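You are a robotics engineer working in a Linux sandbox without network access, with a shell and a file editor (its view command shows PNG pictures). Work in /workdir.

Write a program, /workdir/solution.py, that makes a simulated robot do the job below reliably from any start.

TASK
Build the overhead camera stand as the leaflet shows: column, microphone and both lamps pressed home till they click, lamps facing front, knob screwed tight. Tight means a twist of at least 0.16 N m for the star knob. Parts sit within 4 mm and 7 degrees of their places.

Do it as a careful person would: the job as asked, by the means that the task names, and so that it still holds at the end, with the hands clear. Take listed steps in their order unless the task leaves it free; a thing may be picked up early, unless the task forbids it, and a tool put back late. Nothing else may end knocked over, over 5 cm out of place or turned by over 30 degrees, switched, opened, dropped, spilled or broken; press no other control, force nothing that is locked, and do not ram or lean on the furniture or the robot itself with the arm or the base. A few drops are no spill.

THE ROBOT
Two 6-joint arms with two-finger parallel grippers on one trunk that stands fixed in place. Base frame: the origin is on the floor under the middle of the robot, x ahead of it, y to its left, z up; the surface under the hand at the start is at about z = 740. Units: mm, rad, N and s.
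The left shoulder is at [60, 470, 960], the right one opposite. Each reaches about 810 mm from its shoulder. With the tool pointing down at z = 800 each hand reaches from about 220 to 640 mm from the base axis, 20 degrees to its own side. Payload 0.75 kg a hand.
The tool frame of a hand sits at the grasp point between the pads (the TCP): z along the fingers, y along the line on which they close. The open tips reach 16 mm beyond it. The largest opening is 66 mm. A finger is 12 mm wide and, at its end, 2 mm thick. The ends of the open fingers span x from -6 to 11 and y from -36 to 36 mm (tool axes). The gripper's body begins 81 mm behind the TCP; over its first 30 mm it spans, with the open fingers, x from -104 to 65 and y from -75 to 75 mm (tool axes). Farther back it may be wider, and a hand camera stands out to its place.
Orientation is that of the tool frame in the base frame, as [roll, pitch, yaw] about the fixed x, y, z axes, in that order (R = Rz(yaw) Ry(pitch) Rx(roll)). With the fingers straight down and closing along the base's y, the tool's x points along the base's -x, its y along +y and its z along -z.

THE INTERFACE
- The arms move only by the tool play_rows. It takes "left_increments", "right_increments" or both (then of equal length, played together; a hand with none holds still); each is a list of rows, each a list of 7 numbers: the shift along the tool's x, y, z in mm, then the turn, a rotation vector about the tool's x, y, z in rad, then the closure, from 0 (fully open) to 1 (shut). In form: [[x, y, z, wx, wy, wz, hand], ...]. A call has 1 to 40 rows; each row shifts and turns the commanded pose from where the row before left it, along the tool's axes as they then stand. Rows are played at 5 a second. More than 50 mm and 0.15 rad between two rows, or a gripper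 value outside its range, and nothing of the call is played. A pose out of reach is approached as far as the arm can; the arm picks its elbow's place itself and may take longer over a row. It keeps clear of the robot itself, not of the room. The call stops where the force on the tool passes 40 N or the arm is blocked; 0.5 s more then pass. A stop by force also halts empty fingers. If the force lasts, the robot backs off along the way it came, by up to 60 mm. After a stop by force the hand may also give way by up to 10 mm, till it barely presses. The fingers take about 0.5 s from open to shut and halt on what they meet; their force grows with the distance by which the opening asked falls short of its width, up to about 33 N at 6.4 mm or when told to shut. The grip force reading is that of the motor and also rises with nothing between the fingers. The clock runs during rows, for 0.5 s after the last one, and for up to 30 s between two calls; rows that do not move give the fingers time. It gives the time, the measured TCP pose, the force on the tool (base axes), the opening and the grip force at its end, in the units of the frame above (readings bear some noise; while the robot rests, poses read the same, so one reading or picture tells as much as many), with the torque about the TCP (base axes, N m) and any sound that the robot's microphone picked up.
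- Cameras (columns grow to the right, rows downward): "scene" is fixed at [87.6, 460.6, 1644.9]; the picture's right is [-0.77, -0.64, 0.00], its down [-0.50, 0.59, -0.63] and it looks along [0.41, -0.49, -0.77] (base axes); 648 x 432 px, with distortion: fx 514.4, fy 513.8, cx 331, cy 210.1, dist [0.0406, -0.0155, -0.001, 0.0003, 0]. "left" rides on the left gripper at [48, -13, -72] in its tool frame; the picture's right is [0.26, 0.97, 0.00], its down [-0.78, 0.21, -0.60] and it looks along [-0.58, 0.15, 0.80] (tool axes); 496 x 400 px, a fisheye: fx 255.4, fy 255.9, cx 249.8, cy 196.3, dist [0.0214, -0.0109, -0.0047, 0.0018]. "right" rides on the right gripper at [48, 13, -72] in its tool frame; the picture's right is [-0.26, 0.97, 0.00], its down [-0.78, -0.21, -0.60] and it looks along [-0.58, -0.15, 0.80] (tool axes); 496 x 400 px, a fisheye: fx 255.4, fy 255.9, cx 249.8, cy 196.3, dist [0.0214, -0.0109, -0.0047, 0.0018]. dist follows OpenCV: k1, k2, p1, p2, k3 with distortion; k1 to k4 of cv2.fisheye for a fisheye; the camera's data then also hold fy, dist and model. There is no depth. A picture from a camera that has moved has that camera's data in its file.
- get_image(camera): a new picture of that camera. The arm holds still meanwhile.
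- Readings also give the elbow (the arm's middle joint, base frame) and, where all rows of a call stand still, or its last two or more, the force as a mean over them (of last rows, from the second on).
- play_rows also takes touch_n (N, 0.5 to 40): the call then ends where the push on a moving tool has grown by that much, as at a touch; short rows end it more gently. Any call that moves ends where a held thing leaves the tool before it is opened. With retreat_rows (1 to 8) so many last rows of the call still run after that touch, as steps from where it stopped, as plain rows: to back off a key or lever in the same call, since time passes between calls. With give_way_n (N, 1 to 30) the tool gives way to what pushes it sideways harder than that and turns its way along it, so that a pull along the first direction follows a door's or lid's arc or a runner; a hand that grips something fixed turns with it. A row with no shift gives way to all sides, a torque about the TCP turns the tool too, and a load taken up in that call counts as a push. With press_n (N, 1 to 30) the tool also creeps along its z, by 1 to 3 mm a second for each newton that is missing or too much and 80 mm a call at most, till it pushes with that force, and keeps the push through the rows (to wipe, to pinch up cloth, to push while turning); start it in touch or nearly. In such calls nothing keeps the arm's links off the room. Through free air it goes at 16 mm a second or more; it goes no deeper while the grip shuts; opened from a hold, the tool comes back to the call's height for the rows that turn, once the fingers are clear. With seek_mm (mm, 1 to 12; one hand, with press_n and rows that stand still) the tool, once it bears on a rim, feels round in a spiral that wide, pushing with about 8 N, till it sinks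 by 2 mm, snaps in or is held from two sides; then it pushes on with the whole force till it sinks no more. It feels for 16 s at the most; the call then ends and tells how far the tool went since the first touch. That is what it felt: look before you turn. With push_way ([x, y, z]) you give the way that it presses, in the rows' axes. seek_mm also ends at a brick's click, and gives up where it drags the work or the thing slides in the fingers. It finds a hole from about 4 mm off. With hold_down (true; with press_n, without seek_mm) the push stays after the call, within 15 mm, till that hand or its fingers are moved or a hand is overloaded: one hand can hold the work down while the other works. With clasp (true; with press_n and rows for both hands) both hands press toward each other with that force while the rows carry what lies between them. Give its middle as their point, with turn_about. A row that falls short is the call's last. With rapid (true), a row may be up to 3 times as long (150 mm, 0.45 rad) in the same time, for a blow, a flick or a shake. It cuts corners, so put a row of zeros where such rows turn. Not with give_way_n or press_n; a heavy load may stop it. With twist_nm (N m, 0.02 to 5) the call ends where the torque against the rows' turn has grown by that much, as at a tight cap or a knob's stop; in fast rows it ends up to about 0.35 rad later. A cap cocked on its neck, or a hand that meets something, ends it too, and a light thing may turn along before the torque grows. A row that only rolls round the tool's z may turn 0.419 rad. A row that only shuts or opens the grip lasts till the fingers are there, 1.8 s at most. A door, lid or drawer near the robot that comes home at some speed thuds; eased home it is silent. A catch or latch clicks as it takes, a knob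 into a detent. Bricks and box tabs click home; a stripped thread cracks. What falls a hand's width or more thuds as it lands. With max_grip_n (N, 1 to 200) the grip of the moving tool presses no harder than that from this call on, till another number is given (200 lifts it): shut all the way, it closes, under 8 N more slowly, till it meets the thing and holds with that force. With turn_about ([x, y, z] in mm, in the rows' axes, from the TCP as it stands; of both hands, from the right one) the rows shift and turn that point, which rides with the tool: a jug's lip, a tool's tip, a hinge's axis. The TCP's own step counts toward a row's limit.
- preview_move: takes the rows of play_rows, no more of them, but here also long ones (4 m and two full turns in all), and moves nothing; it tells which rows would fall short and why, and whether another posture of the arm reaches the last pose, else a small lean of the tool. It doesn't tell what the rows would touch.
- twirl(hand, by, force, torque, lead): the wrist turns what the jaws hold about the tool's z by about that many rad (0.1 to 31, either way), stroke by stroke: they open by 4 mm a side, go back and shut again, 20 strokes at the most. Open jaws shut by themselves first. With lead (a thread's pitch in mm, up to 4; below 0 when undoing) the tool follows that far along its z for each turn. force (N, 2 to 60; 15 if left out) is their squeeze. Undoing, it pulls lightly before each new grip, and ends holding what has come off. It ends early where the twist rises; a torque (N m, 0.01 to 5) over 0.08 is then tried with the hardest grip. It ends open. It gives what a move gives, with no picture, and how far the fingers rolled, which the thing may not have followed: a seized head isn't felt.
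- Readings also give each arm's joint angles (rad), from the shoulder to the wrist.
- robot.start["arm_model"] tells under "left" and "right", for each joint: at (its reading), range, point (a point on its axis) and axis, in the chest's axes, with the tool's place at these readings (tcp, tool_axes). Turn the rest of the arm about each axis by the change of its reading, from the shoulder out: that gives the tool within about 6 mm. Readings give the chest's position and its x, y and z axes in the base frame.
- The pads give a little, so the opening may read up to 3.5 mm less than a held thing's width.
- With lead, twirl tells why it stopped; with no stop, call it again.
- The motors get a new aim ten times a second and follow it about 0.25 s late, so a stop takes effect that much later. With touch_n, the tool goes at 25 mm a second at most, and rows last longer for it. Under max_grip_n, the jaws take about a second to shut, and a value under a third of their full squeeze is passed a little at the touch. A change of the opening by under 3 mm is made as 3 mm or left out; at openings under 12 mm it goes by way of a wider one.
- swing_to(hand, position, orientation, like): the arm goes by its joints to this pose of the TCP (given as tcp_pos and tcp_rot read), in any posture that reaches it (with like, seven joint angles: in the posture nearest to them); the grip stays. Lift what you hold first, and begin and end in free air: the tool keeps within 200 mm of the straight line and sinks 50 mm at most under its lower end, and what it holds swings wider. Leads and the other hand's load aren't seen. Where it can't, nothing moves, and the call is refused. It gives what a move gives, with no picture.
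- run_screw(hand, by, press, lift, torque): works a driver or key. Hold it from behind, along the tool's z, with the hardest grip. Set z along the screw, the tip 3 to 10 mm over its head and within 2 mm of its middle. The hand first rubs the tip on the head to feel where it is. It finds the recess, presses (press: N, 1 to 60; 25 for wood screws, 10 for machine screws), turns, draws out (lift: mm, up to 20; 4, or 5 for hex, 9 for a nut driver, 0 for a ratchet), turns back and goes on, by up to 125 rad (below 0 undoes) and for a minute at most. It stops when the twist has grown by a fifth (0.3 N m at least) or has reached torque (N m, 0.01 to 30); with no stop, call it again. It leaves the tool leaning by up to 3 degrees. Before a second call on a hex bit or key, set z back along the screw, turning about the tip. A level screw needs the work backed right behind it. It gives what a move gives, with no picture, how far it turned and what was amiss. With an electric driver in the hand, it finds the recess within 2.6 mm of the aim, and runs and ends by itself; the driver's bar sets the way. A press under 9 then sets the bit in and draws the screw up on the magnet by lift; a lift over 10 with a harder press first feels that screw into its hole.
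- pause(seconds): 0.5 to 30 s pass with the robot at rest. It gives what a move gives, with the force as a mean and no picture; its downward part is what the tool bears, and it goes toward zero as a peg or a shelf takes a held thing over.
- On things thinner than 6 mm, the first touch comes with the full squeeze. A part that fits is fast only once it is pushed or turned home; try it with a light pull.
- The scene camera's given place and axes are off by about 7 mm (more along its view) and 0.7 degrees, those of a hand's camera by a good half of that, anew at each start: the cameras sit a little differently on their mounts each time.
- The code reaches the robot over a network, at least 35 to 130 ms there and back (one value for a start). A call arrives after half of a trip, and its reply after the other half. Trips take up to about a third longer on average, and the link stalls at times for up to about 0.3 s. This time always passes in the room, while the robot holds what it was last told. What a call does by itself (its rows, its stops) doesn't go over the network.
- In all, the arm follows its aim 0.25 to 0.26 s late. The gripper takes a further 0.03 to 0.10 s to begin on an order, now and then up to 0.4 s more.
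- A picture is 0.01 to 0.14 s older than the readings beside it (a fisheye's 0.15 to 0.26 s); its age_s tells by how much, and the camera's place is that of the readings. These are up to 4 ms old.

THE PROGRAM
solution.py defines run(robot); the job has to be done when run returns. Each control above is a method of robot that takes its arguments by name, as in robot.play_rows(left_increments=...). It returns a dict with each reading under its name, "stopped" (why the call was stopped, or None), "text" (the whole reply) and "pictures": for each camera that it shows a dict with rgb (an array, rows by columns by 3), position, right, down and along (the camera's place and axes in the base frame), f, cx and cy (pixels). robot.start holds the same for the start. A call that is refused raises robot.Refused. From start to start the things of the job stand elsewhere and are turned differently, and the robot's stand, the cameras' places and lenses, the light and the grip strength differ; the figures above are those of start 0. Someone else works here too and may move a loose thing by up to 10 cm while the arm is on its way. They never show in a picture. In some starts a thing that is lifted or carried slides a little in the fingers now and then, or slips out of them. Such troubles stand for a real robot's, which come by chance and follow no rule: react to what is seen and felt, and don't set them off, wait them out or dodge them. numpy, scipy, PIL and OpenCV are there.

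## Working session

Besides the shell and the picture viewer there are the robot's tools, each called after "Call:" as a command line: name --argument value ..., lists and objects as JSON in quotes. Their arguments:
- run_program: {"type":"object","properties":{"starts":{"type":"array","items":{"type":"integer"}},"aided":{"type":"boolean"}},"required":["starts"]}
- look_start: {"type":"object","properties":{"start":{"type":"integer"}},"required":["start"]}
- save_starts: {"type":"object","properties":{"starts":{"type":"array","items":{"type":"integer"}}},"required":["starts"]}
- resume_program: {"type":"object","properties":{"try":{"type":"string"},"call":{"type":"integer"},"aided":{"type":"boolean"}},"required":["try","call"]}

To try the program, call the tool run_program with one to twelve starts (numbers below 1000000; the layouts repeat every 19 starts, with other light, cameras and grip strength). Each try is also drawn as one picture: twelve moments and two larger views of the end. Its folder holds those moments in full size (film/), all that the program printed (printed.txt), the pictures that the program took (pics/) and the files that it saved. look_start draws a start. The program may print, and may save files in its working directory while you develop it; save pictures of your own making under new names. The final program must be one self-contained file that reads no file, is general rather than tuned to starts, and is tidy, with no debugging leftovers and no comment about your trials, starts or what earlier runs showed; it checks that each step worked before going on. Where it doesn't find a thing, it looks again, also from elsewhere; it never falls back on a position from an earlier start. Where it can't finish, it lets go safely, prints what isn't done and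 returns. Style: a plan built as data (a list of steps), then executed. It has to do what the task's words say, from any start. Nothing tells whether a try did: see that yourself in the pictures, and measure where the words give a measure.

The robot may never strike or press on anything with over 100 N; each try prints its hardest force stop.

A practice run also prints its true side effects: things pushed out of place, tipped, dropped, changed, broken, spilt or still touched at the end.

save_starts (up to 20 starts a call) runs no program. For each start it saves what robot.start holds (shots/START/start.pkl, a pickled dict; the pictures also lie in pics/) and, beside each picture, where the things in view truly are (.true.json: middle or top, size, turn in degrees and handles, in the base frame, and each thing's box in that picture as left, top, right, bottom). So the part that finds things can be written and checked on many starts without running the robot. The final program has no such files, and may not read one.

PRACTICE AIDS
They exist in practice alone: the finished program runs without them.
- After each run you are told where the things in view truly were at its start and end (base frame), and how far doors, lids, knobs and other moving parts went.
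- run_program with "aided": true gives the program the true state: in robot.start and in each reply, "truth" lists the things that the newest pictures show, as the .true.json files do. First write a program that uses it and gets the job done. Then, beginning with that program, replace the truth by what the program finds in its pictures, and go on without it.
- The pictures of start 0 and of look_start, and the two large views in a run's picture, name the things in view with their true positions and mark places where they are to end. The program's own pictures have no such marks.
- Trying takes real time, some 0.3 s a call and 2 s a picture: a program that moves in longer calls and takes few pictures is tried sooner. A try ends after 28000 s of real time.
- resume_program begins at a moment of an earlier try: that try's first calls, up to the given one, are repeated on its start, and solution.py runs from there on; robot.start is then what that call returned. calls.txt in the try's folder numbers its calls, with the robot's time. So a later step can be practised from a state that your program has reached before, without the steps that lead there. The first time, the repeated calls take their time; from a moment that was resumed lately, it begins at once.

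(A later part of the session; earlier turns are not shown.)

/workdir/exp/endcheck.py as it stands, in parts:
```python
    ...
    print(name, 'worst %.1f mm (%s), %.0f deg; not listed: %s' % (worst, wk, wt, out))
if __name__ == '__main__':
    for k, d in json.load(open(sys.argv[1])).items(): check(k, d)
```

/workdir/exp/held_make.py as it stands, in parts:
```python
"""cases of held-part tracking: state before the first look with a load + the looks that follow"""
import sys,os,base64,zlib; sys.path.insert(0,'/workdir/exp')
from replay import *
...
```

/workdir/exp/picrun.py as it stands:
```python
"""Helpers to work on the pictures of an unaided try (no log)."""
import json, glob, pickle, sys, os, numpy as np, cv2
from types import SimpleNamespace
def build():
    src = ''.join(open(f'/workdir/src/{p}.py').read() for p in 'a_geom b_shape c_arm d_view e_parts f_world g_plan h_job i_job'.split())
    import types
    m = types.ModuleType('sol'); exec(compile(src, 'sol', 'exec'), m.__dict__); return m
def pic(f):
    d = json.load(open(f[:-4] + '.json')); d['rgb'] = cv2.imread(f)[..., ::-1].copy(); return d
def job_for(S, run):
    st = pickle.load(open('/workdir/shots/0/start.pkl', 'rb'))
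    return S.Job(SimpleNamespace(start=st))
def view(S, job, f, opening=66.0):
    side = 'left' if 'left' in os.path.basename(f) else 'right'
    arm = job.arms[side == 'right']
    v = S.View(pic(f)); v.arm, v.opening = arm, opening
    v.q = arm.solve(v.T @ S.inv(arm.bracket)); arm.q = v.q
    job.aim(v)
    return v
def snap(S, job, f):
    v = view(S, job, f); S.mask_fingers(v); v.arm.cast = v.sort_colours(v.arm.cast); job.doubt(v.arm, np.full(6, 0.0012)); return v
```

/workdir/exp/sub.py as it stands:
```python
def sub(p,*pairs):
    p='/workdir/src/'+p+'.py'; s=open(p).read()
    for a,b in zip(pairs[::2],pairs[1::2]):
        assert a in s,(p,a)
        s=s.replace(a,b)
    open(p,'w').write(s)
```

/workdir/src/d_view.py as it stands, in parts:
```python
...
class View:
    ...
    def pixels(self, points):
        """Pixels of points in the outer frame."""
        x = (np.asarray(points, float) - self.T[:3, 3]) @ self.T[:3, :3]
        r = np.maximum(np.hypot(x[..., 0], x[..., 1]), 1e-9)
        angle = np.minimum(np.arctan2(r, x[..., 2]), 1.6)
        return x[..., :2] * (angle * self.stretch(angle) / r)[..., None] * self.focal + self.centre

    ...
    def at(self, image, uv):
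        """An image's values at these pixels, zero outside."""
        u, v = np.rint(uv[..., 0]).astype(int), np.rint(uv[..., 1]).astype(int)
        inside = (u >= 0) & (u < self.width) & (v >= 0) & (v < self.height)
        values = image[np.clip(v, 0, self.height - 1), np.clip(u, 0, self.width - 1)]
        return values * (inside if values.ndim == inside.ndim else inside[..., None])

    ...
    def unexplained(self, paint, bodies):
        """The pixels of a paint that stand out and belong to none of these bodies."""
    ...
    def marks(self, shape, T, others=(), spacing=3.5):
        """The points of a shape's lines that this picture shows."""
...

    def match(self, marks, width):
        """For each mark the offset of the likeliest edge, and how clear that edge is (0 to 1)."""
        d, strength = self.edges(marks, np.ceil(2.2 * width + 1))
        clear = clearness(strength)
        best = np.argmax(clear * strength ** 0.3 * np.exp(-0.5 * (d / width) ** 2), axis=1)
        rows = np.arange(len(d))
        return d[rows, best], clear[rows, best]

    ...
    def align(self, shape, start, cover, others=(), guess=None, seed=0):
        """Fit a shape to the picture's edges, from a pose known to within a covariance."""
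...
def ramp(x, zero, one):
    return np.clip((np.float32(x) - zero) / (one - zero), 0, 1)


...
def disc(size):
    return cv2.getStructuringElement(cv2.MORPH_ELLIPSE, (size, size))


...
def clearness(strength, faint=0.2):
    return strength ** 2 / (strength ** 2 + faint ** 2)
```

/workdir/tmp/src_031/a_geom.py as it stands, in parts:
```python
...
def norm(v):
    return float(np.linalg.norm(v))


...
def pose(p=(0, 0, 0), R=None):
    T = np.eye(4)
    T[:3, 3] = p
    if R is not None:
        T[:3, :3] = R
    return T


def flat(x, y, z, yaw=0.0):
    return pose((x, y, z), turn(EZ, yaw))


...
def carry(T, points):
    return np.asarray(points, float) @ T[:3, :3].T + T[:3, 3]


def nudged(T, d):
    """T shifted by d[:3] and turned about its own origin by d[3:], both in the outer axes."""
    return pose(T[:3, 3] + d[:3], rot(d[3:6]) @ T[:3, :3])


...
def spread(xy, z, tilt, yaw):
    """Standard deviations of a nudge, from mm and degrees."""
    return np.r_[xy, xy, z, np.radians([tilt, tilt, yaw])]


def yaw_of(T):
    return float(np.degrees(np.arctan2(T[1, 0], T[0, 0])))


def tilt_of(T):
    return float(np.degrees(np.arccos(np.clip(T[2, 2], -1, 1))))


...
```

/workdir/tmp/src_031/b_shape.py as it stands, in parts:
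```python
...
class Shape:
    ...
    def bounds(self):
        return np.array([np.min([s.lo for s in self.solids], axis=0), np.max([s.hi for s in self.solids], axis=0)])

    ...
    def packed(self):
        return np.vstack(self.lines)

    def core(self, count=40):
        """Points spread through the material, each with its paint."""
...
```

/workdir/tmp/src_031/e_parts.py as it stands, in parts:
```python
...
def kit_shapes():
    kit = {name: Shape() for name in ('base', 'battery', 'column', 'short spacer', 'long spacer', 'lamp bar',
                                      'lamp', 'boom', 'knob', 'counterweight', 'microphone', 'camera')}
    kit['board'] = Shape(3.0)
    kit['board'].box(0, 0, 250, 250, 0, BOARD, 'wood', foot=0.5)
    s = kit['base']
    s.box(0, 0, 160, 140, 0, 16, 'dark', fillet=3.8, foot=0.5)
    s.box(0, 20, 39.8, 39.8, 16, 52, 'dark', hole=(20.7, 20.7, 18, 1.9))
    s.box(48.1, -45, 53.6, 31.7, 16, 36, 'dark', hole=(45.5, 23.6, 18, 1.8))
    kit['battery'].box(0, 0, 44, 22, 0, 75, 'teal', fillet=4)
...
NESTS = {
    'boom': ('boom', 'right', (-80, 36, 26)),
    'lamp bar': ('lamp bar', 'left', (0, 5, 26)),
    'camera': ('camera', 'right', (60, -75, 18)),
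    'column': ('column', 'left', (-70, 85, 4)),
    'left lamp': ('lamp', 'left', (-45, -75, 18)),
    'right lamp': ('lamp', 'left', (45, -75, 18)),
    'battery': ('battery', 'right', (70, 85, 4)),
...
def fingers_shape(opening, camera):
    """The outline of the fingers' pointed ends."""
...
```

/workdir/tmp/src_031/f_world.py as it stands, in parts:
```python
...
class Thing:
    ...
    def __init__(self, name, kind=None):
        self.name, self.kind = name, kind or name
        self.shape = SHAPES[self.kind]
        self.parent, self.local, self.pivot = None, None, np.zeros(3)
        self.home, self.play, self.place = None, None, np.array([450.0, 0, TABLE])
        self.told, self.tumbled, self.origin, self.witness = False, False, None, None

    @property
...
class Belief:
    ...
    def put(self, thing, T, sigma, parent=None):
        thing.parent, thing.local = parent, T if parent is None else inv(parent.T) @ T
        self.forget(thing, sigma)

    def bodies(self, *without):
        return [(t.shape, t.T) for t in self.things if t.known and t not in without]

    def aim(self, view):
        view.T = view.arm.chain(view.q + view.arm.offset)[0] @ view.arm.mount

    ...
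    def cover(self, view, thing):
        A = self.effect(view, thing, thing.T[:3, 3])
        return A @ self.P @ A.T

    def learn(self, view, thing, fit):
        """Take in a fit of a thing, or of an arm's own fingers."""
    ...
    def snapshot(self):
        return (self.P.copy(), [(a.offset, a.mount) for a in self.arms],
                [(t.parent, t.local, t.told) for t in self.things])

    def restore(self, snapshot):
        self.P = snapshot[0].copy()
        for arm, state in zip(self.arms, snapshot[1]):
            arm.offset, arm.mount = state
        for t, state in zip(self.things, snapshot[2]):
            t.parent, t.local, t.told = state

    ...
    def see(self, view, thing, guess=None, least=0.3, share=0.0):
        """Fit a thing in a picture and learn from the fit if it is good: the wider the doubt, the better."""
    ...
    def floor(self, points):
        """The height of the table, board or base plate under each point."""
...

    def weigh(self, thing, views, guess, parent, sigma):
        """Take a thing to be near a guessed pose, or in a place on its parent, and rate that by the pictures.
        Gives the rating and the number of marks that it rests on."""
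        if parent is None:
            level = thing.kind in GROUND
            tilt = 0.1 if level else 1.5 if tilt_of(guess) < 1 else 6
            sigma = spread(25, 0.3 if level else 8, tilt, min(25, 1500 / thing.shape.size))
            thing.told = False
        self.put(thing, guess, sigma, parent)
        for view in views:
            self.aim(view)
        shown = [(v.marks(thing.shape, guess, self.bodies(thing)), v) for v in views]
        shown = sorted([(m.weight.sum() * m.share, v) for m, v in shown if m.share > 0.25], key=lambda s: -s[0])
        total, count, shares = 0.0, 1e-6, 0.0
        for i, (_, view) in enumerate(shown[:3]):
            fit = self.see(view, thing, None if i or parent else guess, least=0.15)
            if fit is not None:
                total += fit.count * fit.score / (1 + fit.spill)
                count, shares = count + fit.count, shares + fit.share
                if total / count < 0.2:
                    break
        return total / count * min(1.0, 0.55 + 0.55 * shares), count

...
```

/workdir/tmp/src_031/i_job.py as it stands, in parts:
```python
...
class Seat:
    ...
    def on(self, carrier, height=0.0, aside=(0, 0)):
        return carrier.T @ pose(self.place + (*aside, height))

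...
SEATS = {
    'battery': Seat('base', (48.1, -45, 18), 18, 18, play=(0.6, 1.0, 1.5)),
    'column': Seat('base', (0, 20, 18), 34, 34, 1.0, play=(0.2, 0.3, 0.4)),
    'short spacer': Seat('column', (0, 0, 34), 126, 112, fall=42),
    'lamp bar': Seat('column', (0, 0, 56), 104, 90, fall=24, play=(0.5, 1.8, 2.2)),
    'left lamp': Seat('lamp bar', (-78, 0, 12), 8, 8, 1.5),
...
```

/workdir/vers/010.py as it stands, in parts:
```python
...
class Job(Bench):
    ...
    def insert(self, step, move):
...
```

View /workdir/tmp/a.png

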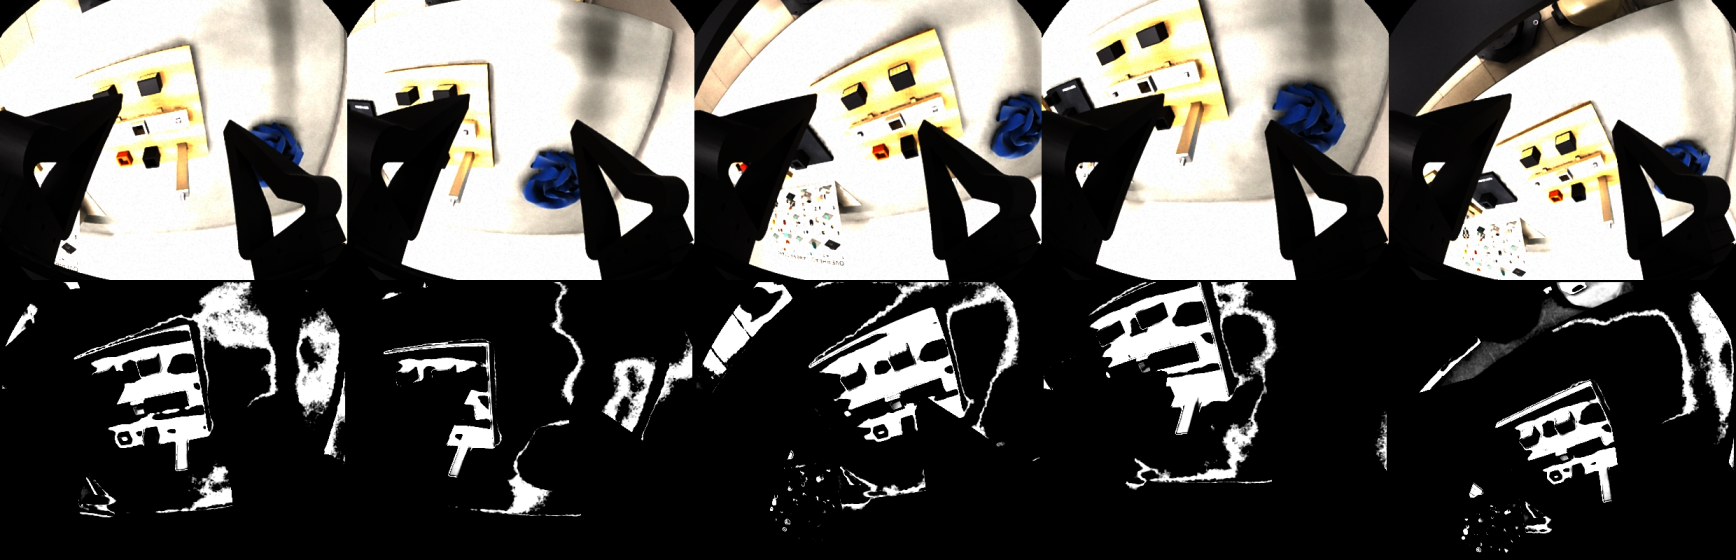

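```bash
cd /workdir; cp tmp/src_031/d_view.py src/d_view.py; cat > /tmp/e.py <<'EOF'
from sub import sub
sub('d_view', '''    def match(self, marks, width):
''', '''    def edge_map(self, blur):
        """For each pixel and each of eight directions, how clearly an edge runs that way nearby."""
        scale = 1 / np.sqrt(self.smooth.mean(2, keepdims=True) + 12)
        across, down = [cv2.Scharr(self.smooth, -1, *order) * scale / 32 for order in ((1, 0), (0, 1))]
        real, imaginary = [cv2.blur(part.mean(2), (3, 3)) for part in (down ** 2 - across ** 2, -2 * across * down)]
        clear = clearness(np.hypot(real, imaginary) ** 0.5) * self.free
        askew = np.cos(np.arctan2(imaginary, real)[..., None] - np.arange(8) * np.pi / 4)
        near = cv2.dilate(np.float32(clear[..., None] * ramp(askew, 0.7, 0.9)), disc(2 * blur - 1))
        near = cv2.GaussianBlur(near, (0, 0), 0.6 * blur)
        return near - 0.6 * near.mean(2, keepdims=True)

    def glance(self, shape, poses, edge_map, ratings):
        """For many poses of a shape at once, and roughly: how much of its lines lies on edges and how much of
        its material on its colours, each beside the share that is in view."""
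        lines = shape.packed[::1 + len(shape.packed) // 70]
        eyes = np.einsum('nji,nj->ni', poses[:, :3, :3], self.T[:3, 3] - poses[:, :3, 3])
        front = np.max([eyes @ n.T - (lines[:, :3] * n).sum(1) for n in (lines[:, 6:9], lines[:, 9:12])], axis=0) > 0
        uv = self.pixels(carry_all(poses, lines[:, :3]))
        run = self.pixels(carry_all(poses, lines[:, :3] + lines[:, 3:6])) - uv
        way = np.rint(np.arctan2(run[..., 1], run[..., 0]) * 8 / np.pi).astype(int) % 8
        weight = front * lines[:, 13] / np.maximum(front @ lines[:, 13], 1e-6)[:, None] * self.at(self.free, uv)
        edges = np.take_along_axis(self.at(edge_map, uv), way[..., None], 2)[..., 0]
        points, paints = zip(*shape.core(20))
        uv = self.pixels(carry_all(poses, points))
        shown = self.at(self.free, uv)
        colours = np.array([self.at(ratings[paint], uv[:, i]) for i, paint in enumerate(paints)]).T / 255
        return np.array([(edges * weight).sum(1), weight.sum(1), (colours * shown).mean(1), shown.mean(1)])

    def match(self, marks, width):
''')
sub('a_geom', '''def nudged(T, d):
''', '''def carry_all(poses, points):
    return np.asarray(points, float) @ poses[:, :3, :3].transpose(0, 2, 1) + poses[:, None, :3, 3]


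def scattered(poses, pivot, sigma, rng):
    """Poses shifted at random, and turned at random about a point of theirs."""
    d, out = rng.standard_normal((len(poses), 6)) * sigma, poses.copy()
    out[:, :3, :3] = Rotation.from_rotvec(d[:, 3:]).as_matrix() @ poses[:, :3, :3]
    out[:, :3, 3] += d[:, :3] + (poses - out)[:, :3, :3] @ pivot
    return out


def nudged(T, d):
''')
sub('f_world', '''    def weigh(self, thing, views, guess, parent, sigma):
''', '''    def sift(self, thing, views, poses, sigma, count):
        """Of very many poses of a thing, the few that the pictures speak for most, after some random steps uphill."""
        shape, others, rng = thing.shape, self.bodies(thing), np.random.default_rng(0)
        for view in views:
            self.aim(view)
        ratings = [{paint: np.maximum(view.unexplained(paint, others), view.paints[paint] // 2)
                    for _, paint in shape.core(20)} for view in views]
        tries = poses[:, None]
        for blur, keep in ((6, 320), (6, 200), (4, 120), (3, 60), (2, 40), (2, 40)):
            maps = [view.edge_map(blur) for view in views]
            edges, lines, colours, shown = np.hstack([
                sum(view.glance(shape, batch, *sight) for view, *sight in zip(views, maps, ratings))
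                for batch in np.array_split(tries.reshape(-1, 4, 4), 12)])
            scores = ((0.2 + edges / (lines + 0.5)) * colours / (shown + 0.3)).reshape(len(tries), -1)
            order = np.argsort(-scores.max(1))[:keep]
            poses = tries[order, scores[order].argmax(1)]
            tries = scattered(np.repeat(poses, 25, 0), shape.bounds.mean(0), sigma * blur / 6, rng).reshape(-1, 25, 4, 4)
            tries[:, 0] = poses
        corners = carry_all(poses, shape.corners)
        apart = np.linalg.norm(corners[:, None] - corners, axis=3).max(2)
        return [T for i, T in enumerate(poses) if (apart[i, :i] > 10).all()][:count]

    def landings(self, thing, views):
        """Poses in which a thing that has dropped may have come to rest, even askew on others."""
        shape, rng, count = thing.shape, np.random.default_rng(len(views)), 30000
        sigma = rng.choice([0.12, 0.4, 1.0], (count, 1)) * spread(55, 0, 90, 50)
        poses = scattered(np.repeat([thing.dropped], count, 0), shape.bounds.mean(0), sigma, rng)
        corners = carry_all(poses, shape.corners)
        height = (corners[..., 2] - self.floor(corners.reshape(-1, 3)).reshape(count, -1)).min(1)
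        poses[:, 2, 3] -= height * np.minimum(rng.uniform(0, 1.5, count), 1)
        return self.sift(thing, views, poses, np.r_[[5.0] * 3, [15 / shape.size] * 3], 8)

    def weigh(self, thing, views, guess, parent, sigma):
''', '''self.told, self.tumbled, self.origin, self.witness = False, False, None, None
''', '''self.told, self.tumbled, self.origin, self.witness, self.dropped = False, False, None, None, None
''')
EOF
cd exp; PYTHONPATH=$PYTHONPATH:. python3 /tmp/e.py; cd ..; cat > exp/t113.py <<'EOF'
import sys,time; sys.path.insert(0,'/workdir/exp')
from picrun import *
np.set_printoptions(precision=1,suppress=True,linewidth=200)
S=build(); P='/workdir/runs/032_start113/pics/'
job=job_for(S,None); tight=S.spread(.5,.3,.1,.4)
job.put(job.base,S.flat(335.3,38.8,740,-91),tight)
job.put(job.boards['left'],S.flat(465,280,740,-90),tight); job.put(job.boards['right'],S.flat(465,-220,740,-90),tight)
job.corner,job.leaflet=np.array([465-219,-220-375.]),np.array([600.,100])
for n in('battery','column','short spacer','lamp bar','left lamp','right lamp','long spacer'):
    p,s=job.parts[n],S.SEATS[n]; c=job.parts[s.carrier]; job.put(p,s.on(c),s.play,c); p.home,p.play=S.pose(s.place),s.play
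for n in('camera','knob'):
    job.put(job.parts[n],job.boards['right'].T@S.pose(S.NESTS[n][2]),tight*2)
for arm,f in zip(job.arms,('019_left','006_right')):
    v=view(S,job,P+f+'.png'); shape,cover=S.fingers_shape(66,arm.mount),job.cover(v,arm)
    job.learn(v,arm,max((v.align(shape,arm.T,cover,seed=s) for s in range(5)),key=lambda f:f.edges))
cur=[None]; job.snap=lambda arm: snap(S,job,P+cur[0]+'.png')
def look(n):
    cur[0]=n; return job.look(job.arms['right' in n])
def overlay(v,bodies):
    im=(255*(v.rgb[...,::-1]/255.)**.8).astype(np.uint8); job.aim(v)
    for i,(s,T) in enumerate(bodies):
        for u in v.marks(s,T,bodies[:i]+bodies[i+1:],4).uv: cv2.circle(im,tuple(np.rint(u).astype(int)),1,(0,0,255) if i==0 else (0,200,0),-1)
    return im
for n in ('007_right','010_right','012_right','020_left','023_left','025_left'):
    v=snap(S,job,P+n+'.png')
    for t in job.boards.values(): job.see(v,t,least=.45,share=.55)
views=[look(n) for n in ('344_left','346_left','349_right','352_right')]
print([round(v.stand,2) for v in views])
if __name__=='__main__':
    boom=job.parts['boom']; boom.dropped=S.SEATS['boom'].on(job.parts['column'],50)
    for vs in (views[:2],views[:3],views[1:3]):
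        t=time.time(); G=job.landings(boom,vs); print('%.1fs'%(time.time()-t))
        for T in G:
            b=job.snapshot(); r=job.weigh(boom,vs,T,None,None); print('  ',S.carry(T,boom.shape.bounds.mean(0)),'t%.0f y%.0f'%(S.tilt_of(T),S.yaw_of(T)),'-> %.2f %.0f'%r,boom.middle,'t%.0f y%.0f'%(S.tilt_of(boom.T),S.yaw_of(boom.T))); job.restore(b)
    cv2.imwrite('/workdir/tmp/a.png',np.hstack([overlay(v,[(boom.shape,G[0])]+job.bodies()) for v in views]))
EOF
python3 exp/t113.py
```

```text
[np.float64(0.49), np.float64(0.6), np.float64(0.39), np.float64(0.38)]
3.7s
   [331.3  39.7 892.1] t46 y-93 -> 0.67 919 [329.2  40.5 898.4] t46 y-91
   [337.3  38.1 899. ] t39 y-94 -> 0.67 919 [328.9  40.2 898.4] t46 y-91
   [334.2  40.9 895.2] t47 y-103 -> 0.67 919 [328.8  40.2 898.4] t46 y-91
   [336.7  38.2 895.2] t41 y-101 -> 0.67 919 [328.5  39.9 898.3] t46 y-91
   [235.4 149.1 823.5] t96 y-100 -> 0.35 260 [238.4 158.  813.8] t98 y-104
   [330.   41.  891.9] t56 y-104 -> 0.35 913 [328.1  46.6 901.1] t52 y-103
   [341.3  30.6 889. ] t34 y-98 -> 0.38 871 [337.4  34.8 887.2] t37 y-93
   [326.   49.9 905.4] t46 y-91 -> 0.67 920 [330.2  41.4 898.6] t46 y-91
5.6s
   [328.3  39.5 896.2] t48 y-93 -> 0.68 1390 [328.6  38.2 898.4] t46 y-91
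   [326.2  44.  896.4] t52 y-94 -> 0.58 1413 [328.7  40.7 898.5] t46 y-91
   [331.   38.5 888.8] t52 y-100 -> 0.68 1391 [328.6  38.1 898.4] t46 y-91
   [330.4  40.5 897.9] t42 y-85 -> 0.58 1415 [328.8  40.7 898.5] t46 y-91
   [336.8  37.7 890.1] t38 y-89 -> 0.58 1415 [328.8  40.7 898.4] t46 y-91
   [330.5  40.1 894. ] t53 y-105 -> 0.38 1452 [334.7  36.4 890. ] t46 y-101
   [334.8  38.3 894.6] t43 y-98 -> 0.68 1390 [328.5  38.1 898.4] t46 y-91
   [328.8  41.4 893.9] t48 y-84 -> 0.58 1415 [328.8  40.8 898.5] t46 y-91
3.8s
   [329.4  40.2 892.5] t47 y-93 -> 0.67 830 [328.7  38.2 898.1] t46 y-91
   [329.9  39.1 896. ] t45 y-85 -> 0.64 826 [328.6  37.8 898.1] t46 y-90
   [331.4  38.  895. ] t43 y-91 -> 0.51 861 [328.8  41.6 897.8] t47 y-91
   [337.3  40.5 888.3] t43 y-97 -> 0.67 834 [328.8  38.2 898.2] t46 y-91
   [336.1  34.9 891.5] t39 y-95 -> 0.51 863 [328.8  41.6 897.8] t47 y-91
   [336.1  35.4 892.7] t44 y-98 -> 0.51 863 [328.7  41.5 897.9] t47 y-91
   [329.4  41.9 894.8] t48 y-104 -> 0.67 831 [328.7  38.2 898.1] t46 y-91
   [338.4  38.4 886.7] t38 y-97 -> 0.67 834 [328.8  38.3 898.1] t46 y-91
```

View /workdir/tmp/a.png

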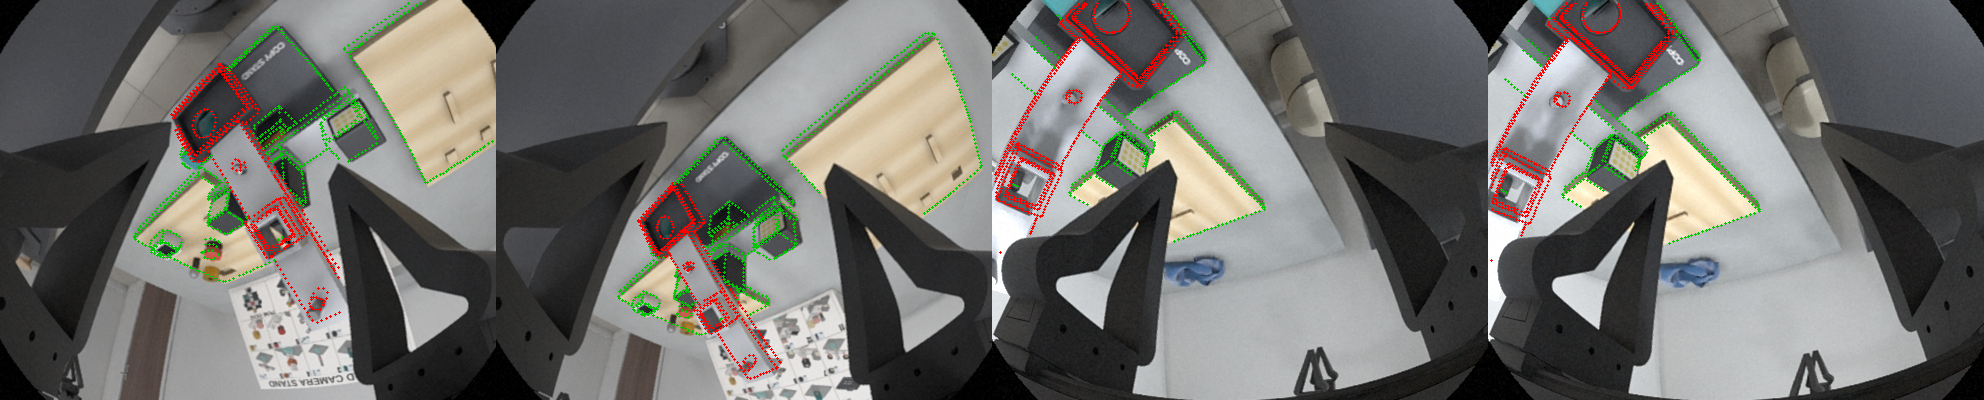

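```bash
cd /workdir; ls; wc -l src/*.py
```

```text
__pycache__
build.sh
dev.sh
exp
mont.py
nt.sh
pics
runs
shots
solution.py
src
start0
tmp
vers
   109 src/a_geom.py
   216 src/b_shape.py
   222 src/c_arm.py
   330 src/d_view.py
    31 src/e1.py
    23 src/e2.py
   177 src/e_parts.py
   322 src/f_world.py
   253 src/g_plan.py
   331 src/h_job.py
   458 src/i_job.py
   195 src/x_dev.py
    12 src/y_state.py
    35 src/z_exp.py
  2714 total
```

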